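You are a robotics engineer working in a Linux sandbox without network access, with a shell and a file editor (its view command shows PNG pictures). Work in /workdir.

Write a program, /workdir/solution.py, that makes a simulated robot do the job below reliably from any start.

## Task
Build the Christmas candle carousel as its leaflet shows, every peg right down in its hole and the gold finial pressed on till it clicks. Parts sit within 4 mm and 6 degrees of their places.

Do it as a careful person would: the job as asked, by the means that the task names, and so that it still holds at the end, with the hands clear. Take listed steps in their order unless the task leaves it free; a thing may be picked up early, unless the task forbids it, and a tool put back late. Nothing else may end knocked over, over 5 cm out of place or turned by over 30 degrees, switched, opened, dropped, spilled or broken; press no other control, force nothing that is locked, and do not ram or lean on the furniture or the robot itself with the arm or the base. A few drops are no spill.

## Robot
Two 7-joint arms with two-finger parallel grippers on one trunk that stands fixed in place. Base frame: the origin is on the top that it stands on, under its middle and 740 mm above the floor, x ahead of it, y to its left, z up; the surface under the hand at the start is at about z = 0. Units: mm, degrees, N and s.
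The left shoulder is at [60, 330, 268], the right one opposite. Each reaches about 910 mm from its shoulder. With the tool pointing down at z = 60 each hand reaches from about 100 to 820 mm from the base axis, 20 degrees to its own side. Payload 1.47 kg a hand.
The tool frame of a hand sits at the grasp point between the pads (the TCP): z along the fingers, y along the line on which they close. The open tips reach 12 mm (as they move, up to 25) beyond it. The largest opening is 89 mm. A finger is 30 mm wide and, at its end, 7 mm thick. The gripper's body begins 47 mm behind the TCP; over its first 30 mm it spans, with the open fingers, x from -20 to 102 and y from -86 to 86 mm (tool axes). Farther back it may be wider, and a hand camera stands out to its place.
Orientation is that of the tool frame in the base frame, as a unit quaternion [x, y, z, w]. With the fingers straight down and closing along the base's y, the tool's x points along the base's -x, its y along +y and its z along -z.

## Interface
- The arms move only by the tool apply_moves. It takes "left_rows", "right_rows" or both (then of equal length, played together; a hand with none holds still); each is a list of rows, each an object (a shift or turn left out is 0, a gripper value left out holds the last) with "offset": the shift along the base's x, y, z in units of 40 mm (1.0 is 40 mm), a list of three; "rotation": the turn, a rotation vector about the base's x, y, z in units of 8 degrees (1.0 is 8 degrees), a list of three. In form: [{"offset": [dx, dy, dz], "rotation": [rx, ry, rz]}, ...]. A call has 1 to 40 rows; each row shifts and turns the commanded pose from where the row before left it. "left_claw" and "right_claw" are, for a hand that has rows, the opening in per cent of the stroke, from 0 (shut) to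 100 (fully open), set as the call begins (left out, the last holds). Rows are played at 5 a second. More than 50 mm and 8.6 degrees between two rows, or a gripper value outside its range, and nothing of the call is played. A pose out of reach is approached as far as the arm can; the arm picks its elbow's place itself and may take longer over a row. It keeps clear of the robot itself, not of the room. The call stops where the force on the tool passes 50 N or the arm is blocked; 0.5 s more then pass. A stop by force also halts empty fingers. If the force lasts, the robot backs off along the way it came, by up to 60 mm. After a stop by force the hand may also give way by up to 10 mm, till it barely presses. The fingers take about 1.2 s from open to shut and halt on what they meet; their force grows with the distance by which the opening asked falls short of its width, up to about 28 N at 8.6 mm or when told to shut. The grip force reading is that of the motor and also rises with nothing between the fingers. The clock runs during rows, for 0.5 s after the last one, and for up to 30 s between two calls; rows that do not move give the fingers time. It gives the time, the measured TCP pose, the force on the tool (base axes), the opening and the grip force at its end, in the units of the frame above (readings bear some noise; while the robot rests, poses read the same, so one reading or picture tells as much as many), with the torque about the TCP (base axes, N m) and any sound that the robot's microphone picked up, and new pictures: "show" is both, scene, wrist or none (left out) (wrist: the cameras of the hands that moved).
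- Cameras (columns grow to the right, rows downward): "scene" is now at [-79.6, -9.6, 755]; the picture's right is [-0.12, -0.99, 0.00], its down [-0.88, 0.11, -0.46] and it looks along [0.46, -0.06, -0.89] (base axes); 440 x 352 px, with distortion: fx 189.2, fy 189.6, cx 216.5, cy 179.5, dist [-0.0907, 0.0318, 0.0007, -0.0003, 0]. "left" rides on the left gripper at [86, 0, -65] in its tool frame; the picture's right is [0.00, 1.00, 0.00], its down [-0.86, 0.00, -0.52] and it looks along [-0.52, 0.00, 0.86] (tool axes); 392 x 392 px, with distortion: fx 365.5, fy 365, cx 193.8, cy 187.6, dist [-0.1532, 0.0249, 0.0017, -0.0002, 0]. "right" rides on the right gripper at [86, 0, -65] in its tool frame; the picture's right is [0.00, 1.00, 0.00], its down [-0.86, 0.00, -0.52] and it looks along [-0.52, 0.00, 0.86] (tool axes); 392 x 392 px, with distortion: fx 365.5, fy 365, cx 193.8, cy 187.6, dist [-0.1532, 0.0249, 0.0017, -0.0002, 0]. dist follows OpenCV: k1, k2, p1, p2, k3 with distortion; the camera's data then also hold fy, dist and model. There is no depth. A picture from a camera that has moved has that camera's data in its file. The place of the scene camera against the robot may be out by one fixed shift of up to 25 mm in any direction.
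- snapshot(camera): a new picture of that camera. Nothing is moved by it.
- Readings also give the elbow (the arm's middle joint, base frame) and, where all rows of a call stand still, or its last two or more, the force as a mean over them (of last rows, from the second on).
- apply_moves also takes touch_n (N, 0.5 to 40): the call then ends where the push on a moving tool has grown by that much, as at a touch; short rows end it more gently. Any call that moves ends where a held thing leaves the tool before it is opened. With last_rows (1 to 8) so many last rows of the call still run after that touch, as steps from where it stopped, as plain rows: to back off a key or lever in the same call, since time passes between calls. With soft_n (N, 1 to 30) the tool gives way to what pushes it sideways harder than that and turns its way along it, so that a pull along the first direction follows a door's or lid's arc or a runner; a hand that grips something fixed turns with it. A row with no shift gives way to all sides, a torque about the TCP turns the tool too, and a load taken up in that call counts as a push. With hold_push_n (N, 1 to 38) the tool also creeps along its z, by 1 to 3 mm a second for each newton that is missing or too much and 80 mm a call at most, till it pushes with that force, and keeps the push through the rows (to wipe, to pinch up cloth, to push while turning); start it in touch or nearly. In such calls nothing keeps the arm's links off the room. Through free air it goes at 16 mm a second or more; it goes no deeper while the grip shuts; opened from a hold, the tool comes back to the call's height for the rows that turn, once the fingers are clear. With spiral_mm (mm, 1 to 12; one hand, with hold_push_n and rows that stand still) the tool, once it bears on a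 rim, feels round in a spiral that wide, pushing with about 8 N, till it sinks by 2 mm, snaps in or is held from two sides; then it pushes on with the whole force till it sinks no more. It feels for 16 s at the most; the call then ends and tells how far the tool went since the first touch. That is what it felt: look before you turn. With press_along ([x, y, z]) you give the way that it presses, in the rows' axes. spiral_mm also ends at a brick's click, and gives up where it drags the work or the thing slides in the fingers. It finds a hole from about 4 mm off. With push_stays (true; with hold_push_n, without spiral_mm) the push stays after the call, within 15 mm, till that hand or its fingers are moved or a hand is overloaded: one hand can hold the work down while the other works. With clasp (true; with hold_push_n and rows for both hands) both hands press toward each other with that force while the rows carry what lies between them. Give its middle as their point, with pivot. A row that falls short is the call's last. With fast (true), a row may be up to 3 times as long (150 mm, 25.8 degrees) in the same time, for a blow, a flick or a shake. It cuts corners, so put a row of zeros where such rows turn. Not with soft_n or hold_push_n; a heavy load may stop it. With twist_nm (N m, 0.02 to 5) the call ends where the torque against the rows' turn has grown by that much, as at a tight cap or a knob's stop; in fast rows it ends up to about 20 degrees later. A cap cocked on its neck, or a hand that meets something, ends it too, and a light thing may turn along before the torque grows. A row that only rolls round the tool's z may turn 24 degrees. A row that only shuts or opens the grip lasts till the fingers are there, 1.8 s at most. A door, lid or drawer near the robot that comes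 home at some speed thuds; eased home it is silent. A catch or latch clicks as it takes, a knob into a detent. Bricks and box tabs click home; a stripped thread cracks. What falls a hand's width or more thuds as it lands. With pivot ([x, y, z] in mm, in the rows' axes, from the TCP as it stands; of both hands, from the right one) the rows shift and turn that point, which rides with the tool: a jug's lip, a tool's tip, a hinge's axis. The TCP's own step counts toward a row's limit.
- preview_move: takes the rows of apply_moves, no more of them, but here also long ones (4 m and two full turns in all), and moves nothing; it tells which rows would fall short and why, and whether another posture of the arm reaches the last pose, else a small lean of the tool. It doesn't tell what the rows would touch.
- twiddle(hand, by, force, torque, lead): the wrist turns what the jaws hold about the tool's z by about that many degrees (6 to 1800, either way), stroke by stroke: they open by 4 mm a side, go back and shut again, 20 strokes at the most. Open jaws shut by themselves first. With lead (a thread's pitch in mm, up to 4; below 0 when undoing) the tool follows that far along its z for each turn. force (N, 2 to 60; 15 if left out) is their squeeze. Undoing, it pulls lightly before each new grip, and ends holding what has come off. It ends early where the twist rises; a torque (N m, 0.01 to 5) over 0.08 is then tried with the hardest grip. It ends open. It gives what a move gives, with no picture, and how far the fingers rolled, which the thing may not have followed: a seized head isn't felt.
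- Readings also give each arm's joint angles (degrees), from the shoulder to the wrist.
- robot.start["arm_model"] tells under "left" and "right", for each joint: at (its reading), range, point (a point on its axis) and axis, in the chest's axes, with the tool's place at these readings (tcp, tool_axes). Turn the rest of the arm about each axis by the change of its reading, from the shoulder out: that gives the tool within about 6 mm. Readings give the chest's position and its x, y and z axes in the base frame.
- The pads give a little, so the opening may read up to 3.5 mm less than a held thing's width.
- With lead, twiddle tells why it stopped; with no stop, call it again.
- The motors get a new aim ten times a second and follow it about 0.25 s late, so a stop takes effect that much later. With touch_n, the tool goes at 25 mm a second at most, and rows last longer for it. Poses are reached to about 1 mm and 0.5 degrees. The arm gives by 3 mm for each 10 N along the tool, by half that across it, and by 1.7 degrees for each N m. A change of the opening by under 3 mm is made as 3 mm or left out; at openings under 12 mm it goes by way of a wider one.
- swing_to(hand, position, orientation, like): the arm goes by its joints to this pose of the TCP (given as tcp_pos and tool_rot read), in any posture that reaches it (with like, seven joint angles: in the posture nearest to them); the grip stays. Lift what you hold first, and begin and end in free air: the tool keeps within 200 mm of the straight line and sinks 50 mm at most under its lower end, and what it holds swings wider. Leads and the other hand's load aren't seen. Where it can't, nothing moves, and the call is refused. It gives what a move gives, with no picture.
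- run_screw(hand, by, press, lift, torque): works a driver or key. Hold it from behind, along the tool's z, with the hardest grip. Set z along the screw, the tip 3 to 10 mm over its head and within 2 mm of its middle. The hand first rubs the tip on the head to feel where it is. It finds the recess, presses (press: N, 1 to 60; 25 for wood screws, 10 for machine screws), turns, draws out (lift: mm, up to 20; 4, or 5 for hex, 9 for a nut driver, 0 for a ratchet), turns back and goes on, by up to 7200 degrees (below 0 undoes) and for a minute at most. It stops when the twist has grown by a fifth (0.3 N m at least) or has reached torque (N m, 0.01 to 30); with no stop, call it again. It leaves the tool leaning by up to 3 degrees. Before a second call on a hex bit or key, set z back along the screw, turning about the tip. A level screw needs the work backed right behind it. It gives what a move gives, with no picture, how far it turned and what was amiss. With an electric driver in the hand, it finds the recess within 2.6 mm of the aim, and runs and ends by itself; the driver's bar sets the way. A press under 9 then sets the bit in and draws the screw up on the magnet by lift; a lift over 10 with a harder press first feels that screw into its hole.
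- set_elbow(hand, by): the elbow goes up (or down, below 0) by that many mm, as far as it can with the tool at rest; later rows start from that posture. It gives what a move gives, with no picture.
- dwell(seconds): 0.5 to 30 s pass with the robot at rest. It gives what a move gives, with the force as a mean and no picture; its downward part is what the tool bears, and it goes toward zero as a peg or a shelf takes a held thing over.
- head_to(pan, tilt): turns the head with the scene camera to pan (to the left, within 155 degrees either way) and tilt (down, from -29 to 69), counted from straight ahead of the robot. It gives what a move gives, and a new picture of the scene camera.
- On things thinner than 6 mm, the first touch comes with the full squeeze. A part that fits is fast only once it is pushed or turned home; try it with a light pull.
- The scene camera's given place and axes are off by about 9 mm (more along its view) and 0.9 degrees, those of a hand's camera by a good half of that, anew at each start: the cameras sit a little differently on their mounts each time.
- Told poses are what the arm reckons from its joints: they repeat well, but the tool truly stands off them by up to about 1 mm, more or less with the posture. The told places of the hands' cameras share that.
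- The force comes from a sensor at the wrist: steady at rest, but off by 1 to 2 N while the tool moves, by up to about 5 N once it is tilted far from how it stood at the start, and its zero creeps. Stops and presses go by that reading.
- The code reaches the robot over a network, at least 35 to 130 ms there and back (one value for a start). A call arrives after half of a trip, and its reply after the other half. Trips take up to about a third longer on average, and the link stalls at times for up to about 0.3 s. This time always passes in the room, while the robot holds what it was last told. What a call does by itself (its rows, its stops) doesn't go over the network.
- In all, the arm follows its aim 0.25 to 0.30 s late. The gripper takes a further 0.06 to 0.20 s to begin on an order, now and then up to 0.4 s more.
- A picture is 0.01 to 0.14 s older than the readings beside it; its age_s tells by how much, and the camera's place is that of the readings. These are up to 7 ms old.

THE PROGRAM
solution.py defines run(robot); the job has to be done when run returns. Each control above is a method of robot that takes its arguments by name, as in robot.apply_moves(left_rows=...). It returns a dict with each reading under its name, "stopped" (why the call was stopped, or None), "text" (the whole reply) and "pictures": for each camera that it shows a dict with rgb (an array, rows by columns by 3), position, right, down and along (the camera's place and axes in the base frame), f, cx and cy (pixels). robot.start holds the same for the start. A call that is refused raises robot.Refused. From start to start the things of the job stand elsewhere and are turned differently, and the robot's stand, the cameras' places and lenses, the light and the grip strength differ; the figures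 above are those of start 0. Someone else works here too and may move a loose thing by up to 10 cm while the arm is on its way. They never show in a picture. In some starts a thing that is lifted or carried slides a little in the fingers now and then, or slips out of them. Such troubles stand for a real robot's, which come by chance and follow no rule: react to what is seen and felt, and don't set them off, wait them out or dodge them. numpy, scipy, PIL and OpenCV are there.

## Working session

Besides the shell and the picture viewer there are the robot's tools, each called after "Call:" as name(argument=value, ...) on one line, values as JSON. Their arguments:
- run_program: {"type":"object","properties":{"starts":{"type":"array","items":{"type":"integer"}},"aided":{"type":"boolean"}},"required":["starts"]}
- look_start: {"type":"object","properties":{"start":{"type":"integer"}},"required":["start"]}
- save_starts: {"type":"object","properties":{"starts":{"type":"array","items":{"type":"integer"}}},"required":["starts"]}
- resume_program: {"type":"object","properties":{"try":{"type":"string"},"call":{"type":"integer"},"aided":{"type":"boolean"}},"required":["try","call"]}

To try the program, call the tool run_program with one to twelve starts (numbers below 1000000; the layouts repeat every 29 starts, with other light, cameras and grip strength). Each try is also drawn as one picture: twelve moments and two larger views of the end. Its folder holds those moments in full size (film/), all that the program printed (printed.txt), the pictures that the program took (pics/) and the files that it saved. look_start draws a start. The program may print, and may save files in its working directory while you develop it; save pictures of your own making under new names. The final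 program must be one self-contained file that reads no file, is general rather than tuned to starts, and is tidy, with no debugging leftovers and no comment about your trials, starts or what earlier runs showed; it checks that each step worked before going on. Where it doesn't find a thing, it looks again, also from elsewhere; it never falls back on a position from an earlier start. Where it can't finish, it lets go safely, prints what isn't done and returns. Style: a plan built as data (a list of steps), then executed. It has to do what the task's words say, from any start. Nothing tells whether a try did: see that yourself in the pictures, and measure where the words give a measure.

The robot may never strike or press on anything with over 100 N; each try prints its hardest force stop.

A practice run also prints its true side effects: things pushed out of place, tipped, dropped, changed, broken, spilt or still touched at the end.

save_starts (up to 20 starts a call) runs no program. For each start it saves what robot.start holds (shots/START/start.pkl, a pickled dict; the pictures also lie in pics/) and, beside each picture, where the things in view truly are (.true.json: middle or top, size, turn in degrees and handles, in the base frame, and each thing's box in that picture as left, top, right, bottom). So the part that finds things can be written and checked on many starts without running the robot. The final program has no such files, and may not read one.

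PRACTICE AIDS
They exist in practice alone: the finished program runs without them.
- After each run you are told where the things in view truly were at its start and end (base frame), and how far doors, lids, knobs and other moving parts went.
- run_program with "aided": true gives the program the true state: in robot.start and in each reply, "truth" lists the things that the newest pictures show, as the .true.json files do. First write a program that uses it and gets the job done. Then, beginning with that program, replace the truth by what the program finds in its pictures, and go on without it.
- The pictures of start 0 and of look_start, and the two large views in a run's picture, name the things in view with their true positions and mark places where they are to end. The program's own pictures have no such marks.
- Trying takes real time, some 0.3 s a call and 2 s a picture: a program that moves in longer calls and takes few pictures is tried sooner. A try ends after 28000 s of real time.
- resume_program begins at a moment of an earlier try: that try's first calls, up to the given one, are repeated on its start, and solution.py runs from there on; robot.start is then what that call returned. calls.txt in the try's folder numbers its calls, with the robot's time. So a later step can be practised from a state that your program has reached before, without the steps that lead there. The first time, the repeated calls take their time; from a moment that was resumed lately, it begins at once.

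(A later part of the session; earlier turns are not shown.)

```bash
cd /workdir && cat src/40_bench.py src/50_chain.py src/60_arm.py
```

```text
# ---------------------------------------------------------------- what stands where

# How many there are of each, with those first that help to tell the later ones.
INVENTORY = {BASE: 1, STAND: 1, RACK: 1, LEAFLET: 1, TURNTABLE: 1, CROWN: 1, HUB: 1, TOADSTOOL: 1, TREE: 2, FINIAL: 1,
             VANE: 6, PILLAR: 3, CANDLE: 3, SPINDLE: 1}
# How far a thing may shift and turn in its seat.
PLAY = {BASE: (3, 3, 0.2, 0.1, 0.1, 1.5), TURNTABLE: (1.5, 1.5, 0.3, 0.3, 0.3, 5), CROWN: (1.5, 1.5, 0.4, 0.3, 0.3, 1),
        SPINDLE: (1, 1, 0.5, 0.3, 0.3, 0.01), HUB: (1, 1, 0.5, 1, 1, 5), PILLAR: (0.7, 0.7, 0.3, 1, 1, 0.01)}


class Bench:
    """The things on the mat, as far as the pictures have shown them."""

    def __init__(self):
        self.things, self.dropped = [], set()
        self.fixtures = [Thing(POST, np.eye(4))] + [Thing(COLUMN, shift(60, 330 * side)) for side in SIDE.values()]

    def of(self, *shapes):
        return [thing for shape in shapes for thing in self.things if thing.shape is shape]

    def missing(self, shape):
        return INVENTORY[shape] - len(self.of(shape))

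    def riders(self, thing):
        """What sits in the thing, and what sits in that."""
        return [rider for one in self.things if one.home is thing for rider in (one, *self.riders(one))]

    def built(self, *shapes):
        """The parts of these shapes that are in the carousel."""
        carousel = [part for base in self.of(BASE) for part in (base, *self.riders(base))]
        return [thing for thing in self.of(*shapes) if thing in carousel]

    def loose(self, shape):
        return [thing for thing in self.of(shape) if thing not in self.built(shape)]

    def free_seats(self, step):
        parent, = self.built(step.parent)
        taken = [inv(parent.pose) @ thing.pose for thing in self.things if thing.home is parent]
        return [seat for seat in step.seats if all(apart(seat, other)[0] > 9 for other in taken)]

    @property
    def middle(self):
        return self.of(BASE)[0].pose[1, 3] if self.of(BASE) else 0.0

    def on_mat(self, point):
        return -60 < point[0] < 700 and -560 < point[1] - self.middle < 620

    @property
    def obstacles(self):
        fences = [shift(720 if self.of(LEAFLET) else 520), shift(300, self.middle - 640) @ turn("z", -90)]
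        return self.things + self.fixtures + [Thing(BEYOND, fence) for fence in fences]

    def move(self, thing, frame):
        change = frame @ inv(thing.pose)
        for one in [thing] + self.riders(thing):
            one.pose = change @ one.pose

    def forget(self, thing):
        gone = [thing] + self.riders(thing)
        self.things = [one for one in self.things if one not in gone]

    def in_sight(self, thing, views):
        """Whether enough of the thing would show in the views to miss it."""
        others = [other for other in self.things if other is not thing]
        points = thing.cloud[::1 + len(thing.shape.cloud) // 60]
        return any(view.shows(points, others).mean() > 0.45 for view in views)

    def best_fit(self, thing, views, spread, hinge=None):
        """A copy of the thing, fitted to the views; within a wider spread, where it fits poorly."""
        others = [other for other in self.things if other is not thing]
        guesses = []
        for shares in ((1, 0.4), (2.5, 1, 0.4)):
            guess = Thing(thing.shape, thing.pose)
            for share in shares:
                guess.pose = fitted(guess, views, share * np.array(spread), others, hinge)
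            guess.pose = nearest_twin(thing.shape, guess.pose, thing.pose)
            guess.merit = likeness(guess, views, others, 0.7) - 0.04 * len(guesses)
            guesses.append(guess)
            if guess.merit > GOOD:
                break
        return max(guesses, key=lambda one: one.merit)

    def refit(self, thing, views, spread, hinge=None):
        """Moves the thing to where the views show it. Tells whether they do show it there."""
        guess = self.best_fit(thing, views, spread, hinge)
        if guess.merit > LIKELY:
            self.move(thing, guess.pose)
            thing.merit = guess.merit
        return guess.merit > LIKELY

    def nested(self, shape, views):
        """Fitted guesses at things of a shape that have dropped into a hole that is made for them."""
        holes = [(step.parent, step.seats) for step in PLAN if step.shape is shape and self.built(step.parent)]
        holes += [STORED[shape]] if shape in STORED else []
        guesses = [Thing(shape, home.pose @ hole, home) for kind, places in holes for home in self.of(kind) for hole in places]
        for guess in guesses:
            guess.pose = fitted(guess, views, (1, 1, 0.5, 1, 1, 2), self.things, guess.pose)
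        return [guess for guess in guesses if likeness(guess, views, self.things) > GOOD]

    def search(self, shape, views, least=LIKELY):
        """Adds the missing things of a shape that the views show."""
        count, found = self.missing(shape), []
        if count and shape in (STAND, RACK):
            found = holder_with_contents(shape, views, self.things, self.on_mat)
        elif count:
            dropped = shape in self.dropped
            supports = self.of(RACK, STAND, BASE, TURNTABLE, CROWN) if dropped else self.of(RACK) * (shape is VANE)
            guesses = candidates(shape, views, self.things, 6 + 5 * count + 10 * dropped, self.on_mat, supports)
            found = best_of(guesses + (self.nested(shape, views) if dropped else []), views, self.things, count)
        self.things += [thing for thing in found if thing.merit > least]

    def review(self, views, held=(), least=LIKELY):
        """Drops the things that the views should show and don't, and looks for all that are missing."""
        for thing in [one for one in self.things if one.home is None and one not in held]:
            if self.in_sight(thing, views) and self.best_fit(thing, views, 0.5 * looseness(thing, 4)).merit < LIKELY:
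                if thing.shape is BASE:
                    self.follow_base(thing, views)
                else:
                    self.forget(thing)
        for shape in INVENTORY:
            self.search(shape, views, least)

    def follow_base(self, base, views):
        """Finds the base anew, with all that is built on it."""
        others = [thing for thing in self.things if thing is not base and thing not in self.riders(base)]
        for found in best_of(candidates(BASE, views, others, 10, self.on_mat), views, others, 1):
            self.move(base, nearest_twin(BASE, found.pose, base.pose))

    def register(self, guides, views):
        """Fits the guides to the views, then each view to the guides. Tells whether the views show the guides."""
        seen = [self.refit(guide, views, PLAY[guide.shape], guide.pose) for guide in guides]
        self.align(guides, views)
        return any(seen)

    def align(self, things, views):
        """Corrects the told pose of each view a little, so that all agree on where the things are."""
        hinge = pose(np.mean([thing.centre for thing in things], axis=0))
        for view in views:
            view.told = inv(correction(things, [view], (1, 1, 1, 0.15, 0.15, 0.15), self.things, hinge)) @ view.told


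# ---------------------------------------------------------------- arm kinematics

class Chain:
    """The seven joints of an arm: a ball shoulder, an elbow and a wrist with an offset last axis."""

    def __init__(self, model, chest):
        self.home = np.array(model["at"], float)
        self.low, self.high = np.array(model["range"], float).T
        self.axes = unit(np.array(model["axis"], float))
        self.points = np.array(model["point"], float) + chest
        axes = Rotation.from_matrix(np.array(model["tool_axes"]).T).as_matrix()
        self.tool = pose(np.array(model["tcp"]) + chest, axes)
        self.cross = np.cross(np.eye(3), self.axes[:, None])
        self.cross_twice = self.cross @ self.cross

    def _joint(self, index, radians):
        sine, cosine = np.sin(radians)[..., None, None], np.cos(radians)[..., None, None]
        change = sine * self.cross[index] + (1 - cosine) * self.cross_twice[index]
        result = np.tile(np.eye(4), np.shape(radians) + (1, 1))
        result[..., :3, :3] += change
        result[..., :3, 3] = -(change @ self.points[index][..., None])[..., 0]
        return result

    def links(self, joints):
        """How each link has moved from the home posture."""
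        result = self._joint(slice(None), np.radians(joints - self.home))
        for k in range(1, 7):
            result[..., k, :, :] = result[..., k - 1, :, :] @ result[..., k, :, :]
        return result

    def tool_at(self, joints):
        return self.links(joints)[..., 6, :, :] @ self.tool

    def slack(self, joints):
        """Degrees left to the nearest joint limit."""
        return np.minimum(joints - self.low, self.high - joints).min(-1)

    def follow(self, joints, poses):
        """The postures in which the arm passes these poses with the least joint motion, or None."""
        path = []
        for target in poses:
            before = joints
            for _ in range(8):
                links = self.links(joints)
                tool = links[6] @ self.tool
                change = target[:3, :3] @ tool[:3, :3].T
                twist = (change - change.T)[[2, 0, 1], [1, 2, 0]] / 2
                error = np.r_[(target[:3, 3] - tool[:3, 3]) / 300, twist]
                if norm(error) < 0.004:
                    break
                axes = np.einsum("kij,kj->ki", links[:, :3, :3], self.axes)
                points = np.einsum("kij,kj->ki", links[:, :3, :3], self.points) + links[:, :3, 3]
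                jacobian = np.c_[np.cross(axes, tool[:3, 3] - points) / 300, axes].T
                gram = jacobian @ jacobian.T + 1e-4 * np.eye(6)
                joints = joints + np.degrees(jacobian.T @ np.linalg.solve(gram, error))
            else:
                return None
            if np.abs(joints - before).max() > 40:
                return None
            path.append(joints)

    def postures(self, target):
        """Postures that reach the pose, spread over the elbow's freedom."""
        shoulder, elbow, wrist = self.points[[0, 3, 4]]
        last = np.radians(np.arange(self.low[6], self.high[6], 2.0) - self.home[6])
        rest = target @ inv(self.tool) @ self._joint(6, -last)
        reach = norm(rest[:, :3, :3] @ wrist + rest[:, :3, 3] - shoulder, axis=1)
        fore, upper = wrist - elbow, shoulder - elbow
        cosine = (fore @ fore + upper @ upper - reach ** 2) / (2 * norm(fore) * norm(upper))
        folded = self._angle(3, fore, upper)
        with np.errstate(invalid="ignore"):
            bend = folded - np.sign(folded) * np.arccos(cosine)
            undone = self._joint(3, -bend)
            seen = np.einsum("nji,nj->ni", rest[:, :3, :3], shoulder - rest[:, :3, 3]) - wrist
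            found = []
            for fifth, sixth in self._two_angles(4, seen, undone[:, :3, :3] @ shoulder + undone[:, :3, 3] - wrist):
                ball = (rest @ self._joint(5, -sixth) @ self._joint(4, -fifth) @ undone)[:, :3, :3]
                for first, second in self._two_angles(0, self.axes[2], ball @ self.axes[2]):
                    roll = (self._joint(1, -second) @ self._joint(0, -first))[:, :3, :3] @ ball
                    third = self._angle(2, self.axes[1], roll @ self.axes[1])
                    found.append(np.c_[first, second, third, bend, fifth, sixth, last])
        found = wrap(np.degrees(np.vstack(found)) + self.home)
        found = found[np.isfinite(found).all(1)]
        return found[self.slack(found) > 0]

    def _angle(self, index, start, end):
        """The turn about a joint's axis that takes start towards end."""
        axis = self.axes[index]
        return np.arctan2(np.cross(start, end) @ axis, (start * end).sum(-1) - (start @ axis) * (end @ axis))

    def _two_angles(self, index, start, end):
        """Both pairs of turns about two joints at right angles that take start to end."""
        outer, inner = self.axes[index], self.axes[index + 1]
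        start, end = np.broadcast_arrays(unit(start), unit(end))
        a, b = (end @ outer)[:, None], (start @ inner)[:, None]
        for sign in (1, -1):
            middle = a * outer + b * inner + sign * np.sqrt(1 - a * a - b * b) * np.cross(outer, inner)
            yield self._angle(index, middle, end), self._angle(index + 1, start, middle)


# ---------------------------------------------------------------- an arm

class Trouble(Exception):
    """Something went otherwise than planned; the step may be tried anew."""


class Lost(Trouble):
    """What the hand held has left it."""


# Balls that cover the links: link, place from the shoulder with all joints at zero, and radius.
BALLS = np.array(sorted({(link, x, side * y, z, radius) for side in (-1, 1) for link, x, y, z, radius in [
    (0, 0, 0, 0, 62), (1, 0, 48, 0, 58), (1, 0, 36, 90, 62), (1, 0, 0, 170, 60), (2, 20, 0, 235, 58),
    (3, 52, 0, 293, 58), (3, 52, 48, 293, 54), (3, 15, 44, 365, 56), (3, -25, 25, 435, 56), (4, -25, 0, 500, 50),
    (4, -25, 0, 565, 62), (5, -25, 0, 635, 78), (5, -101, 0, 625, 50), (5, -101, 0, 690, 50), (6, -101, 0, 745, 50)]}))
LINK, RADIUS = BALLS[:, 0], BALLS[:, 4]
SHORT_STRIDE = (15, 15, 20, 20, 25, 20, 45)


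class Arm:
    """One arm with its gripper and camera. The readings are shared with the other arm."""

    def __init__(self, robot, readings, hand):
        self.robot, self.readings, self.hand = robot, readings, hand
        self.chain = Chain(readings["arm_model"][hand], np.array(readings["chest position"]))
        self.shoulder = self.chain.points[0]
        upright = inv(self.chain.links(np.zeros(7))[LINK])
        self.ball_places = upright @ np.c_[BALLS[:, 1:4] + self.shoulder, np.ones(len(BALLS))][:, :, None]
        self.rest = shift(260, 490 * SIDE[hand], 440) @ turn("z", 40 * SIDE[hand] + 90) @ DOWN
        self.mount, self.tint, self.clicks = np.eye(4), None, 0
        self.other = self.rest_posture = self.held = self.grip = None

    @property
    def tool(self):
        axes = Rotation.from_quat(self.readings[f"{self.hand}_tool_rot"]).as_matrix()
        return pose(self.readings[f"{self.hand}_tcp_pos"], axes)

    @property
    def joints(self):
        return np.array(self.readings[f"{self.hand}_joint angles"], float)

    @property
    def opening(self):
        return float(np.clip(self.readings[f"{self.hand}_gripper_width"], 0, STROKE))

    @property
    def force(self):
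        return np.array(self.readings[f"{self.hand}_force"], float)

    def balls(self, postures):
        return (self.chain.links(postures)[..., LINK, :, :] @ self.ball_places)[..., :3, 0]

    def call(self, control, **arguments):
        reply = getattr(self.robot, control)(**arguments)
        self.readings.update(reply)
        self.clicks += any(word in str(reply.get("heard")) for word in ("snap", "click"))
        if self.held:
            self.held.pose = self.tool @ self.grip
            if self.opening < 2 or "left the tool" in (reply["stopped"] or ""):
                raise Lost(f"the {self.held.shape.name} slipped out of the {self.hand} hand")
        return reply

    def play(self, steps, opening=None, **options):
        """Plays shifts and turns, each as one row."""
        options[f"{self.hand}_rows"] = [
            {"offset": (step[:3] / 40).tolist(), "rotation": (step[3:] / 8).tolist()} for step in np.array(steps, float)]
        if opening is not None:
            options[f"{self.hand}_claw"] = float(np.clip(100 * opening / STROKE, 0, 100))
        reply = self.call("apply_moves", **options)
        if reply["stopped"] and not ("touch_n" in options and "as much as was asked" in reply["stopped"]):
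            raise Trouble(f"the {self.hand} arm {reply['stopped']}")
        return reply

    def glide(self, target, step=40.0, **options):
        """Goes straight to the pose, by so many mm a row. Tells whether a touch ended the move."""
        for _ in range(2):
            poses = [self.tool] + line(self.tool, target, step, min(8.0, step))
            steps = [difference(start, end) for start, end in zip(poses, poses[1:])]
            if any(self.play(steps[k:k + 40], **options)["stopped"] for k in range(0, len(steps), 40)):
                return True
            distance, angle = apart(self.tool, target)
            if distance < 10 and angle < 4:
                return False
        raise Trouble(f"the {self.hand} arm fell short by {distance:.0f} mm and {angle:.0f} degrees")

    def press(self, most):
        """Presses straight down, a little harder each time, till something clicks or the force is reached."""
        start, zero, clicks, total = self.tool, self.force[2], self.clicks, np.zeros(6)
        while self.clicks == clicks and self.force[2] - zero < most and total[2] > -45:
            step = 0.6 * difference(self.tool, start)
            step[2] = -2.0
            self.play([step])
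            total += step
        self.play([-total / 4] * 4)

    def settle(self, target, within=0.3):
        """Corrects the last fraction of a mm. Each correction rides on a hop, as the arm ignores tiny moves."""
        hop = np.array([0, 0, 2.6, 0, 0, 0])
        for gain in (0.8, 0.5, 0.4):
            miss = difference(self.tool, target)
            foot = (target - self.tool) @ (self.grip if self.held else np.eye(4))[:, 3]
            if norm(foot[:2]) < within and abs(foot[2]) < 1 and norm(miss[3:]) < 0.6:
                return
            self.play([gain * miss + hop, -hop])

    def swing(self, posture, stride=(70, 60, 80, 80, 100, 80, 170)):
        """Goes to a posture by the joints, in stages that are short enough to keep to the planned way.

        Where a stage is refused, the arm takes shorter ones, and at last feels its way straight on.
        """
        stages = int(np.ceil((np.abs(posture - self.joints) / stride).max()))
        for stage in np.linspace(self.joints, posture, stages + 1)[1:]:
            tool = self.chain.tool_at(stage)
            try:
                stopped = self.call("swing_to", hand=self.hand, position=tool[:3, 3].tolist(), like=stage.tolist(),
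                                    orientation=Rotation.from_matrix(tool[:3, :3]).as_quat().tolist())["stopped"]
            except self.robot.Refused:
                stopped = self.glide(tool, touch_n=7) if stride == SHORT_STRIDE else self.swing(stage, SHORT_STRIDE)
            if stopped:
                raise Trouble(f"the {self.hand} arm was stopped on its way")

    def travel(self, way):
        """Glides to the poses and swings to the postures of a way."""
        if way is None:
            raise Trouble(f"the {self.hand} arm found no free way")
        for leg in way:
            if leg.ndim == 1:
                self.swing(leg)
            elif max(apart(self.tool, leg)) > 2:
                self.glide(leg)

    def set_opening(self, opening):
        if abs(opening - self.opening) > 1.5:
            self.play([np.zeros(6)], opening)

    def let_go(self, clearance):
        thing, self.held = self.held, None
        self.set_opening(min(STROKE, self.opening + 2 * clearance))
        return thing

    def in_front(self, tool):
        return [Thing(fingers(round(self.opening)), tool), Thing(gripper(round(self.other.opening)), self.other.tool)]

    def camera_at(self, tool):
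        return Camera(tool @ CAMERA, self.mount, self.in_front(tool))

    def look(self):
        picture = self.play([np.zeros(6)], show="wrist")["pictures"][self.hand]
        view = View(picture, self.mount, self.in_front(self.tool), self.tint)
        self.tint = view.tint
        return view
```

```bash
cd /workdir && cat src/65_space.py src/70_grasps.py
```

```text
# ---------------------------------------------------------------- free room and ways through it

class Space:
    """The room that one arm has among the things, with the other arm in any of some postures."""

    def __init__(self, arm, things, other_postures, floor):
        self.arm, self.chain, self.floor, other = arm, arm.chain, floor, arm.other
        self.things = things + [Thing(gripper(round(other.opening)), tool) for tool in other.chain.tool_at(other_postures)]
        self.points = np.vstack([thing.cloud for thing in self.things])
        self.tree = cKDTree(self.points)
        self.other_balls = other.balls(other_postures).reshape(-1, 3)
        self.other_radius = np.tile(RADIUS, len(other_postures))

    def gap(self, points, enough=40.0):
        """How near the points come to the things."""
        return min(enough, self.tree.query(points, distance_upper_bound=enough)[0].min())

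    def box_gaps(self, tool, boxes, enough=25.0):
        """How near each box of the tool comes to the things and the mat."""
        local = moved(inv(tool), self.points)
        local = local[((local > boxes[:, 0].min(0) - enough) & (local < boxes[:, 1].max(0) + enough)).all(1)]
        corners = moved(tool, box_corners(boxes))
        depths = corners[:, 2].copy()
        for thing in self.things:
            if norm(corners - thing.centre, axis=1).min() < thing.shape.radius:
                inside = thing.shape.solids[0].depth_of(moved(inv(thing.pose), corners))
                depths = np.where(inside < 3, np.minimum(inside, depths), depths)
        return np.minimum(box_distance(boxes, local).min(1, initial=enough), depths.reshape(-1, 8).min(1))

    def arm_gaps(self, postures, berth=15):
        """For each posture, the room that the links have to spare, giving the other arm a berth."""
        balls, tools = self.arm.balls(postures), inv(self.chain.tool_at(postures))
        outer, wrist, trunk = LINK >= 2, LINK >= 5, LINK <= 1
        things = np.minimum(self.tree.query(balls[:, outer], distance_upper_bound=140)[0], balls[:, outer, 2] - 30)
        other = norm(balls[:, :, None] - self.other_balls, axis=-1) - RADIUS[:, None] - self.other_radius
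        own = norm(balls[:, wrist, None] - balls[:, None, trunk], axis=-1) - RADIUS[wrist, None] - RADIUS[trunk]
        around = np.concatenate([balls[:, LINK <= 2], np.tile(self.other_balls, (len(balls), 1, 1))], axis=1)
        local = np.einsum("nij,nkj->nki", tools[:, :3, :3], around) + tools[:, None, :3, 3]
        hand = box_distance(gripper_boxes(0, 60), local.reshape(-1, 3)).min(0).reshape(around.shape[:2])
        return np.min([(things - RADIUS[outer]).min(1) - 15, other.min((1, 2)) - berth, own.min((1, 2)),
                       (hand - np.r_[RADIUS[LINK <= 2], self.other_radius + berth]).min(1) - 15], axis=0)

    def followed(self, posture, stops):
        """The postures in which the arm goes straight from stop to stop, or None where it can't."""
        stops = [self.chain.tool_at(posture), *stops]
        path = self.chain.follow(posture, [step for leg in zip(stops, stops[1:]) for step in line(*leg, 25.0)])
        if path is not None and self.chain.slack(path).min() > min(4, self.chain.slack(posture) - 1):
            if self.arm_gaps(path).min() > min(0, self.arm_gaps(posture[None])[0] - 1):
                return path
        return None

    def strain(self, postures):
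        """How awkward the postures are: a low elbow, joints near their ends, a straight or flipped wrist."""
        elbows = self.arm.balls(postures)[:, LINK == 3, 2].mean(1)
        ends = np.maximum(0, 30 - self.chain.slack(postures)) / 15
        return np.maximum(0, 540 - elbows) / 100 + ends + np.maximum(0, 35 - postures[:, 5]) / 25 + (postures[:, 2] / 90) ** 2

    def postures(self, stops, count=1):
        """Easy postures at the first stop from which the arm can go on through the others."""
        found = self.chain.postures(stops[0])
        found = found[self.chain.slack(found) > 7]
        if len(found):
            gaps = self.arm_gaps(found)
            cost = self.strain(found) + np.abs(found - self.arm.joints).max(1) / 250 - np.minimum(gaps, 30) / 30
            found = found[gaps > 0][np.argsort(cost[gaps > 0])]
        good = []
        for _ in range(count + 3):
            if len(found) and len(good) < count:
                if len(stops) == 1 or self.followed(found[0], stops[1:]) is not None:
                    good.append(found[0])
                found = found[np.abs(found - found[0]).max(1) > 25]
        return good

    def carries(self, path, margin, floor=0.0):
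        """Whether the hand and its load keep the margin from all things, and above the floor, along the postures."""
        cloud = gripper(round(self.arm.opening)).cloud
        if self.arm.held:
            load = self.arm.held.shape.cloud
            cloud = np.vstack([cloud, moved(self.arm.grip, load[::1 + len(load) // 400])])
        points = np.array([moved(tool, cloud) for tool in self.chain.tool_at(path)])
        lowest = points[..., 2].min(1)
        return lowest.min() > min(floor, lowest[0] - 5, lowest[-1] - 5) and self.gap(points, margin) >= margin

    def exits(self, posture):
        """Postures in free air that a straight move reaches from this one, the lowest first."""
        tool, found = self.chain.tool_at(posture), []
        away = unit((tool[:3, 3] - self.arm.shoulder) * (1, 1, 0))
        for distance in (0, 40, 90, 150, 220, 300, 380):
            for direction in (UP, UP + 0.6 * away, UP - 0.6 * away, -tool[:3, 2], away) if distance else (UP,):
                path = self.followed(posture, [shift(*distance * unit(direction)) @ tool])
                if path is not None and self.carries(path[-1:], 28) and self.carries(path, 3):
                    found.append((distance, path[-1]))
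                    break
        return found

    def straight_way(self, stops):
        """A way to the first stop that leaves the arm fit for the others, as a list of one pose; or None."""
        distance, angle = apart(self.arm.tool, stops[0])
        path = self.followed(self.arm.joints, stops[:1]) if angle < 100 else None
        if path is not None and (len(stops) == 1 or self.followed(path[-1], stops[1:]) is not None):
            easy = self.chain.slack(path[-1]) > 15 and path[-1, 5] > 15 and abs(path[-1, 2]) < 90
            if (easy or distance < 80) and self.carries(path, min(20.0, 2 + distance / 8 + angle / 3), self.floor):
                return [stops[0]]
        return None

    def swung_way(self, target, postures):
        """A way to the pose in one of the postures, as a list of poses to glide to and postures to swing to; or None."""
        starts = self.exits(self.arm.joints) if postures else []
        for posture in postures:
            pairs = sorted(product(starts, self.exits(posture)), key=lambda pair: pair[0][0] + pair[1][0])
            for (rise, start), (_, end) in pairs:
                path = np.linspace(start, end, int(np.abs(end - start).max() / 2.5) + 2)
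                if self.arm_gaps(path, 40).min() > -5 and self.carries(path, 22, self.floor):
                    return [self.chain.tool_at(start)] * (rise > 0) + [end, target]
        return None

    def way(self, stops):
        return self.straight_way(stops) or self.swung_way(stops[0], self.postures(stops, 3))


def camera_pose(point, distance, heading, pitch):
    """A camera that looks at the point along a heading, pitched so far from straight down."""
    return shift(*point) @ turn("z", heading) @ turn("y", -pitch) @ DOWN @ turn("z", 90) @ shift(z=-distance)


# ---------------------------------------------------------------- grasps

BACK_OFF = 65.0

# Width between the pads, and the height on the upright part that they reach down to.
UPRIGHT_GRIPS = {TURNTABLE: (26, 15), TREE: (28, 14.5), TOADSTOOL: (29.6, 21.5), PILLAR: (17.3, 102), CANDLE: (14, 41),
                 CROWN: (30, 12.5), SPINDLE: (12, 129), HUB: (58, 4), FINIAL: (22, 15)}
# Heights on the axis of a lying part at which slanted pads may begin.
SLANTED_GRIPS = {TREE: (18, 20.5), TOADSTOOL: (24, 28), PILLAR: (113,), CANDLE: (52,), SPINDLE: (134,), FINIAL: (17.5,)}


@dataclass(eq=False)
class Grasp:
    """The tool's pose in the part's frame, and the opening when it is shut."""
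    frame: np.ndarray
    width: float
    cost: float


def grasp_by_corner(at, width, lean, corner, cost):
    """The grasp that leans about the y axis of a frame and has the pads' lower corner at this x and z."""
    side = 1 if lean >= 0 else -1
    frame = at @ shift(side * corner[0], 0, corner[1]) @ turn("y", lean) @ DOWN @ shift(16 * side, 0, -fingertip(width))
    return Grasp(frame, width, cost)


def grasps_from_above(at, width, floor, leans, cost=0.0):
    for lean, shallower in product(leans, (0, 2.5)):
        across = np.interp(abs(lean), (0, 15, 30, 60, 90), (16, 11, 7, 0, -5))
        yield grasp_by_corner(at, width, lean, (across, floor + shallower), cost + abs(lean) / 20 + shallower)


def slanted_grasps(shape):
    width = UPRIGHT_GRIPS[shape][0]
    for lean, start, spare in product((-55, -45, -35, 35, 45, 55), SLANTED_GRIPS[shape], (1.3, 2.7, 4.2, 6)):
        beyond, slant = width / 2 - spare, np.radians(abs(lean))
        if beyond > 3.5:
            lower = 32 - beyond / np.cos(slant)
            corner = lower * np.cos(slant), start - lower * np.sin(slant)
            yield grasp_by_corner(np.eye(4), width, lean, corner, spare / 2 + start - SLANTED_GRIPS[shape][0])


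@lru_cache(maxsize=None)
def grasps(shape, lying, turning):
    """The grasps for a part that stands or lies; for turning it over there are more."""
    if shape is VANE:
        found = [grasp for x in (15, 9) for grasp in grasps_from_above(shift(x), 12, 1.5, range(-30, 31, 15), 3 - x / 5)]
        if turning:
            for roll in (-90, 90):
                found += grasps_from_above(shift(22, 0, 6.6) @ turn("x", roll), 13.2, -4, range(-30, 31, 15))
            found += grasps_from_above(turn("x", 180) @ turn("z", 90), 8, 2, range(-90, 91, 15))
    elif lying and shape in SLANTED_GRIPS:
        found = list(slanted_grasps(shape))
        if turning:
            width = UPRIGHT_GRIPS[shape][0]
            found += grasps_from_above(shift(z=SLANTED_GRIPS[shape][0] + 4) @ turn("y", 90), width, -width / 4, (0,))
    else:
        found = list(grasps_from_above(np.eye(4), *UPRIGHT_GRIPS[shape], range(-45, 46, 15)))
    found = [grasp for grasp in found if box_distance(
        gripper_boxes(grasp.width, grasp.width + 8), moved(inv(grasp.frame), shape.cloud)).min() > -0.7]
    spins = (0, 180) if shape is VANE else range(0, 360, 15)
    return [Grasp(turn("z", spin) @ grasp.frame, grasp.width, grasp.cost) for grasp in found for spin in spins]


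@dataclass(eq=False)
class Transfer:
    """How a hand takes a thing and where it sets it. The fingers open by so much a side at either end."""
    arm: Arm
    thing: Thing
    grasp: Grasp
    goal: np.ndarray
    take_clearance: float
    leave_clearance: float
    short: float
    cost: float


def awkwardness(arm, tools, width):
    """A quick cost for tool poses, endless where they lean too far or reach into the mat."""
    tilt = np.degrees(np.arccos(np.clip(-tools[..., 2, 2], -1, 1)))
    reach = norm((tools[..., :3, 3] - 240 * tools[..., :3, 2] - arm.shoulder)[..., :2], axis=-1)
    lowest = (tools[..., 2, :3] @ box_corners(gripper_boxes(width, width + 6)).T).min(-1) + tools[..., 2, 3]
    return np.where((tilt < 64) & (lowest > 1) & (reach < 730), (tilt / 35) ** 2 + ((reach - 400) / 220) ** 2, np.inf)


def unhandiness(space, thing):
    """A quick cost for taking a thing as it lies, so that it can be seated."""
    choice = grasps(thing.shape, thing.pose[2, 2] < 0.8, False)
    tools = thing.pose @ np.array([grasp.frame for grasp in choice])
    cost = awkwardness(space.arm, tools, choice[0].width)
    wrists = (tools[:, :3, 3] - 170 * tools[:, :3, 2])[np.isfinite(cost)]
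    room = np.minimum(space.tree.query(wrists, distance_upper_bound=100)[0], 100)
    return (cost[np.isfinite(cost)] + (100 - room) / 8).min(initial=np.inf)


def finger_room(space, tool, width, clearances):
    """How far the fingers can open there with the way back free, and a cost for the tightness; or None."""
    best = None
    for clearance in clearances:
        boxes = gripper_boxes(width, min(STROKE, width + 2 * clearance))
        boxes[:, 0, 2] -= BACK_OFF
        gaps = space.box_gaps(tool, boxes)
        tips, body = gaps[:4].min(), gaps[4:].min()
        if tips < 0.9 or body < 3:
            break
        cost = 0.3 * max(0, 5 - tips) + 0.2 * max(0, 16 - body) + 0.25 * (clearances[-1] - clearance)
        best = min(best or (cost, clearance), (cost, clearance))
    return best


def room_to_take(space, thing, grasp, above):
    tool = thing.pose @ grasp.frame
    room = finger_room(space, tool, grasp.width, (2.5, 5, 9))
    shut = gripper_boxes(grasp.width, grasp.width)
    if room and all(space.box_gaps(shift(z=z) @ tool, shut).min() > 1 for z in (20, above)):
        for posture in space.postures([tool @ shift(z=-BACK_OFF), tool, shift(z=above) @ tool]):
            return room[0] + space.strain(posture[None])[0], room[1]
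    return None


def room_to_leave(space, tool, width, above, shorts):
    """As finger_room, and how far short of the goal the thing has to be let go."""
    for short in shorts:
        at = shift(z=short) @ tool
        room = finger_room(space, at, width, (2.5, 5))
        if room:
            if all(space.box_gaps(shift(z=z) @ tool, gripper_boxes(width, width)).min() > 2 for z in (20, above)):
                for posture in space.postures([shift(z=above) @ tool, at, at @ shift(z=-BACK_OFF)]):
                    return room[0] + 0.6 * short + space.strain(posture[None])[0], room[1], short
            break
    return None


def best_transfer(space, thing, choice, goals, above, shorts=(0,), tried=(), limit=np.inf):
    """The best way for the space's arm to bring the thing to one of the goals, each a cost and a pose; or None."""
    arm, frames = space.arm, np.array([grasp.frame for grasp in choice])
    takes, leaves = thing.pose @ frames, np.array([goal for _, goal in goals]) @ frames[:, None]
    costs = np.add.outer([grasp.cost + 3 * tried.count((arm, grasp)) for grasp in choice], [cost for cost, _ in goals])
    costs = costs + 0.1 * (3 - (takes[:, None, :3, :3] * leaves[..., :3, :3]).sum((2, 3)))
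    for width in {grasp.width for grasp in choice}:
        rows = np.array([grasp.width == width for grasp in choice])
        costs[rows] += awkwardness(arm, takes[rows], width)[:, None] + awkwardness(arm, leaves[rows], width)
    taking, leaving, best = {0: (0, 0)} if arm.held else {}, {}, None
    for row, column in zip(*np.unravel_index(np.argsort(costs, axis=None), costs.shape)):
        effort = len(taking) + len(leaving)
        if costs[row, column] + effort / 40 * (best is not None) >= limit or effort > 900:
            break
        grasp, key = choice[row], (leaves[row, column] * (20, 20, 20, 1)).round().astype(int).tobytes()
        if row not in taking and leaving.get(key, True):
            taking[row] = room_to_take(space, thing, grasp, above)
        if key not in leaving and taking.get(row):
            leaving[key] = room_to_leave(space, leaves[row, column], grasp.width, above, shorts)
        if taking.get(row) and leaving.get(key):
            cost = costs[row, column] + taking[row][0] + leaving[key][0]
            if cost < limit:
                limit, best = cost, Transfer(arm, thing, grasp, goals[column][1], taking[row][1], *leaving[key][1:], cost)
    return best
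```

```bash
cd /workdir && cat src/75_crew.py; cat dev/trace.py
```

```text
# ---------------------------------------------------------------- both arms: getting about and looking

class Crew:
    """Both arms. One works at a time; the other rests aside or lends its camera."""

    def __init__(self, robot, bench):
        readings = dict(robot.start)
        self.bench = bench
        self.arms = left, right = [Arm(robot, readings, hand) for hand in HANDS]
        left.other, right.other = right, left
        self.floor = 205.0

    @property
    def held(self):
        return [arm.held for arm in self.arms if arm.held]

    def space(self, arm, without=None, other_postures=None):
        things = [thing for thing in self.bench.obstacles if thing not in (arm.held, without)]
        postures = [arm.other.joints] if other_postures is None else other_postures
        return Space(arm, things, np.array(postures), self.floor)

    def rise(self):
        """Leaves the start for the rest postures, above anything that may stand on the mat."""
        for arm in self.arms:
            arm.glide(shift(min(arm.tool[0, 3], 380), arm.tool[1, 3], 420) @ DOWN)
        for arm in self.arms:
            arm.rest_posture, = self.space(arm).postures([arm.rest])
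        self.park(*sorted(self.arms, key=lambda arm: -abs(arm.tool[1, 3])))

    def park(self, *arms):
        for arm in arms:
            if np.abs(arm.joints - arm.rest_posture).max() > 8:
                way = self.way_to_rest(arm)
                if way is None:
                    arm.other.travel(self.way_to_rest(arm.other))
                arm.travel(way or self.way_to_rest(arm))

    def withdraw(self, arm):
        """Draws a hand out from among the things: upwards with a load, else back along its fingers."""
        for _ in range(6):
            if self.space(arm).carries(arm.joints[None], 6):
                break
            arm.glide(shift(z=30) @ arm.tool if arm.held else arm.tool @ shift(z=-30), 5, touch_n=8)

    def way_to_rest(self, arm):
        return self.space(arm).swung_way(arm.rest, [arm.rest_posture])

    def go(self, arm, stops):
        """Takes the arm to the first stop, fit to go on through the others."""
        self.park(arm.other)
        way = self.space(arm).way(stops)
        if way is None:
            self.park(arm)
        arm.travel(way or self.space(arm).way(stops))

    def view_from(self, arm, tools, other_postures=None):
        """A list with the view from the first of the tool poses that the arm can get to, if any."""
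        space = self.space(arm, other_postures=other_postures)
        for tool in tools:
            way = space.way([tool]) if space.gap(moved(tool, gripper(round(arm.opening)).cloud)) > 22 else None
            if way:
                arm.travel(way)
                return [arm.look()]
        return []

    def overview(self, arm, x, y):
        """A list with a view of the mat round this place."""
        self.park(arm.other)
        self.open(arm)
        heading = SIDE[arm.hand] * np.interp(SIDE[arm.hand] * y, (330, 570), (0, 40 if x < 300 else 10))
        pitch = np.interp(x, (190, 420, 600), (8 if abs(heading) > 20 else -5, 15, 25))
        options = product((0, -50, 50), (0, -10, 10, 20), (0, 20, -20, 40, -40))
        return self.view_from(arm, [camera_pose((x, y, 0), 530 + farther, heading + aside, pitch + flatter) @ inv(CAMERA)
                                    for farther, flatter, aside in options])

    def open(self, arm, opening=STROKE):
        """Sets the opening of an empty hand, where there is room for it."""
        if not arm.held:
            if opening > arm.opening + 1.5 and self.space(arm).gap(moved(arm.tool, gripper(round(opening)).cloud)) < 12:
                self.park(arm)
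            arm.set_opening(opening)

    def close_view(self, arm, thing, earlier, guides=(), other_postures=None, distances=(230, 290)):
        """A list with the view that adds the most to what earlier cameras tell about the thing and the guides."""
        hinge = pose((thing.centre + thing.pose[:3, 3]) / 2 if guides else thing.centre)
        space = self.space(arm, other_postures=other_postures)
        subjects = [(one, [other for other in self.bench.things + self.bench.fixtures if other is not one])
                    for one in (thing, *guides)]
        known = [[Trace(camera, one, others, hinge) for camera in earlier] for one, others in subjects]
        hand, ranked = gripper(round(arm.opening)).cloud, []
        for heading, pitch in product(range(0, 360, 15), (45, 60, 75) if guides else (20, 45)):
            for distance in distances:
                tool = camera_pose(hinge[:3, 3], distance, heading, pitch) @ inv(CAMERA)
                points = moved(tool, hand)
                if points[:, 2].min() > 70 and space.gap(points) > 22 and space.postures([tool]):
                    added = [Trace(arm.camera_at(tool), one, others, hinge) for one, others in subjects]
                    cost = doubt(known[0] + added[:1]) + 0.02 * doubt(added[:1])
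                    if guides:
                        cost += 0.02 * doubt(added[1:])
                    ranked.append((cost, tool))
                    break
        return self.view_from(arm, [tool for _, tool in sorted(ranked, key=lambda entry: entry[0])], other_postures)

    def calibrate(self, arm):
        """Finds how the hand's camera sits on its mount, from views of the base. Gives the widest of them."""
        views = []
        for y in (self.bench.middle, 200, -200):
            views = self.overview(arm, 380, y)
            self.bench.search(BASE, views)
            if self.bench.of(BASE):
                break
        else:
            raise Trouble("the base isn't to be seen")
        base, = self.bench.of(BASE)
        above = shift(*base.pose[:2, 3], 260)
        for yaw in (-20, 70, 160):
            views += self.view_from(arm, [above @ turn("z", (yaw + more) * SIDE[arm.hand]) @ DOWN for more in (0, -25, 25)])
        views += self.view_from(arm, [camera_pose(base.centre, 420, heading * SIDE[arm.hand], 31) @ inv(CAMERA)
                                      for heading in (60, 30, -30)])
        for _ in range(2):
            sightings = [fitted(base, [view], (7, 7, 7, 1, 1, 1)) for view in views]
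            sightings = [fitted(Thing(BASE, at), [view], (2, 2, 2, 1, 1, 1)) for view, at in zip(views, sightings)]
            arm.mount[:], self.residual = mount_from(views, sightings)
            self.bench.refit(base, views, (7, 7, 0.1, 0.1, 0.1, 2))
        return views[:1]

    def sweep(self, arm, aside=0.0):
        """Views of the arm's half of the mat."""
        side, middle = SIDE[arm.hand], self.bench.middle
        places = [(420, middle + 15 + 95 * side), (190, 130 * side), (420, middle + 25 + 355 * side), (190, 570 * side)]
        return [view for x, y in places if self.bench.on_mat((x, y - 120 * side))
                for view in self.overview(arm, x + aside, y + aside)]

    def first_survey(self):
        views = []
        for arm in self.arms:
            views += self.calibrate(arm)
            views += self.sweep(arm)
        self.bench.review(views)
        self.floor = 75.0

    def survey(self, aside):
        views = [view for arm in self.arms for view in self.sweep(arm, aside)]
        self.bench.review(views, self.held)

    def look_round(self, place):
        """Views of a place from above and from two sides."""
        arm = self.nearer_arm(place)
        views = self.overview(arm, *place[:2])
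        outward = bearing(place - arm.shoulder)
        for side in (-1, 1):
            options = product((400, 470), (32, 20), (80, 50, 110, 20))
            views += self.view_from(arm, [camera_pose((*place[:2], 20), distance, outward + side * aside, pitch) @ inv(CAMERA)
                                          for distance, pitch, aside in options])
        return views

    def nearer_arm(self, point):
        return min(self.arms, key=lambda arm: (bool(arm.held), abs(norm((point - arm.shoulder)[:2]) - 350)))

    def inspect(self, thing):
        """Measures a loose thing from two sides. Tells whether it is still there."""
        arm = self.nearer_arm(thing.centre)
        self.park(arm.other)
        self.open(arm)
        views = self.close_view(arm, thing, [])
        views += self.close_view(arm, thing, views)
        return self.confirm(thing, views), views

    def confirm(self, thing, views):
        """Refits a thing and the holders beside it. Tells whether the views show it."""
        for holder in self.bench.of(STAND, RACK):
            if norm(holder.cloud - thing.centre, axis=1).min() < thing.shape.radius + 25:
                self.bench.refit(holder, views, (1, 1, 0.2, 0.1, 0.1, 0.3))
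        if thing.home:
            return self.bench.refit(thing, views, (1, 1, 0.3, 1, 1, 2), thing.pose)
        return self.bench.refit(thing, views, looseness(thing, 3))


# ================= dev trace (not part of the final program)
import warnings; warnings.filterwarnings('ignore','Gimbal')
import pickle as _pk, time as _time, traceback as _tb, sys as _sys
np.set_printoptions(precision=1,suppress=True,linewidth=200)
_S=dict(calls=0,looks=0,t=0.0,b=None,t0=_time.time())
_log=open('log.txt','w'); _rec=open('looks.pkl','wb'); _st=open('states.pkl','wb')
def L(*a):
    print(f"[{_S['calls']} {_S['t']:.0f}s]",*a,file=_log); _log.flush()
def _d(T): return np.r_[T[:3,3],Rotation.from_matrix(T[:3,:3]).as_euler('ZYX',degrees=True)].round(1)
def _six(T): return np.r_[T[:3,3],rotvec(T)].round(1)
def _things():
    T=_S['b'].bench.things
    return [(t.shape.name,t.pose.copy(),T.index(t.home) if t.home in T else None,t.merit) for t in T]
def _state():
    b=_S['b']; T=b.bench.things
    return dict(call=_S['calls'],things=_things(),read={k:v for k,v in b.crew.arms[0].readings.items() if k not in('pictures','truth','text')},
        arms=[dict(mount=a.mount.copy(),tint=a.tint,rest=a.rest_posture,held=T.index(a.held) if a.held in T else None,grip=a.grip) for a in b.crew.arms])
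def _wrap(cls,name,before=None,after=None):
    if not hasattr(cls,name): return
    f=getattr(cls,name)
    def g(self,*a,**k):
        c=before(self,*a,**k) if before else None
        r=f(self,*a,**k)
        if after: after(self,r,c,*a,**k)
        return r
    setattr(cls,name,g)
def _where():
    f=_sys._getframe(); out=[]
    while f:
        n=f.f_code.co_name
        if n not in('g','call','play','h','run','_run','carry_out','advance','<lambda>','<genexpr>') and not n.startswith('_'): out.append(n)
        if n=='run': break
        f=f.f_back
    return '/'.join(out[::-1])
class _Robot:
    def __init__(s,r): s.r=r; s.start=r.start; s.Refused=r.Refused; s.keys=set(r.start)
    def __getattr__(s,n):
        def h(**k):
            _S['calls']+=1
            try: r=getattr(s.r,n)(**k)
            except s.Refused as e: L('REFUSED',n,e); raise
            _S['t']=r.get('time',0); hand=k.get('hand') or ('left' if 'left_rows' in k else 'right')
            extra={x:r[x] for x in r if x not in s.keys and not any(y in x for y in('mean force','joints allow','truth','stopped in'))}
            o={x:k[x] for x in k if x not in('left_rows','right_rows','position','orientation','like','hand')}
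            L('   .',_where(),hand[0],np.array(r[hand+'_tcp_pos']),'F',np.array(r[hand+'_force']),'w',r[hand+'_gripper_width'],o or '',('STOP '+r['stopped'][11:90]) if r['stopped'] else '')
            if extra: L('SOUND',extra,_where())
            if r.get('truth'): _S['truth']=r['truth']
            return r
        return h
def _look(a,v,c):
    _S['looks']+=1; v.n=_S['looks']; p=dict(a.readings['pictures'][a.hand]); p['rgb']=cv2.imencode('.png',np.asarray(p['rgb'],np.uint8))[1]
    _pk.dump(dict(_state(),n=v.n,hand=a.hand,pic=p,where=_where(),truth=_S.pop('truth',None)),_rec); _rec.flush()
    L('  look',v.n,a.hand,_where())
_wrap(Arm,'look',after=_look)
_wrap(Builder,'__init__',after=lambda b,r,c,robot:_S.update(b=b))
def _adv(b,step):
    L('=== advance',step.shape.name,'real',round(_time.time()-_S['t0']),'cpu',round(_time.process_time())); _pk.dump(_state(),_st); _st.flush()
_wrap(Builder,'advance',_adv)
def _ch(b,t,t0,thing,goals,above,turning):
    L('choose',thing.shape.name,_d(thing.pose),'turning' if turning else 'direct',round(_time.process_time()-t0,1),'s ->',
      t and (t.arm.hand,'cost',round(float(t.cost),1),'grasp',_d(t.grasp.frame).tolist(),'take',_d(thing.pose@t.grasp.frame@DOWN)[3:].tolist(),'leave',_d(t.goal@t.grasp.frame@DOWN).tolist(),'goal',_d(t.goal)[3:].tolist(),t.take_clearance,t.leave_clearance,t.short))
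_wrap(Builder,'choose',lambda *a:_time.process_time(),_ch)
def _rf(b,r,p0,thing,views,*a,**k): L('    refit',thing.shape.name,[getattr(v,'n',0) for v in views],r and round(float(thing.merit),2),'d',np.r_[(thing.pose-p0)[:3,3],rotvec(thing.pose@inv(p0))],'->',_d(thing.pose))
_wrap(Bench,'refit',lambda b,t,*a,**k:t.pose,_rf)
def _me(b,r,g0,arm,guides,views,*a,**k): L('  measure',arm.held.shape.name,[v.n for v in views],r,round(float(arm.held.merit),2),'dgrip',np.r_[(arm.grip-g0)[:3,3],rotvec(arm.grip@inv(g0))])
_wrap(Builder,'measure',lambda b,arm,*a,**k:arm.grip,_me)
def _se(b,r,old,shape,*a,**k):
    for t in b.things:
        if t not in old: L('  found',t.shape.name,round(float(t.merit),2),_d(t.pose))
    if b.missing(shape): L('  MISSING',shape.name,b.missing(shape))
_wrap(Bench,'search',lambda b,*a,**k:list(b.things),_se)
_wrap(Bench,'forget',lambda b,t:L('  forget',t.shape.name,_d(t.pose)))
_wrap(Crew,'calibrate',after=lambda c,r,_,arm:L('mount',arm.hand,_six(arm.mount),getattr(c,'residual',None)))
_wrap(Builder,'recover',lambda b,t:L('TROUBLE',repr(t),'at',[f.name for f in _tb.extract_tb(t.__traceback__) if f.name!='g']))
def _ins(b,transfer,step): p=b.bench.built(step.parent)[0]; _S['seat']=(p,inv(p.pose)@transfer.goal,transfer.thing)
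_wrap(Builder,'insert',_ins)
def _gl(a,r,c,*x,**k):
    if _S.get('seat') and a.held is _S['seat'][2] and 'insert' in _where() and 'travel' not in _where():
        p,s,t=_S['seat']; g=p.pose@s; L('    at',np.r_[(t.pose-g)[:3,3],rotvec(t.pose@inv(g))],'touch' if r else '',k)
_wrap(Arm,'glide',after=_gl); _wrap(Arm,'settle',after=_gl)
def _cs(b,r,c,thing,step,seat,views): L('SEATED',thing.shape.name,_six(inv(b.bench.built(step.parent)[0].pose@seat)@nearest_twin(thing.shape,thing.pose,b.bench.built(step.parent)[0].pose@seat)),round(float(thing.merit),2))
_wrap(Builder,'check_seated',after=_cs)
_run=run
def run(robot):
    try: _run(_Robot(robot))
    except Exception:
        L('CRASH',_tb.format_exc()); print(_tb.format_exc()[-600:])
    finally:
        if _S['b']: _pk.dump(_state(),_st); _st.flush()
        L('end real',round(_time.time()-_S['t0']),'cpu',round(_time.process_time()))
```

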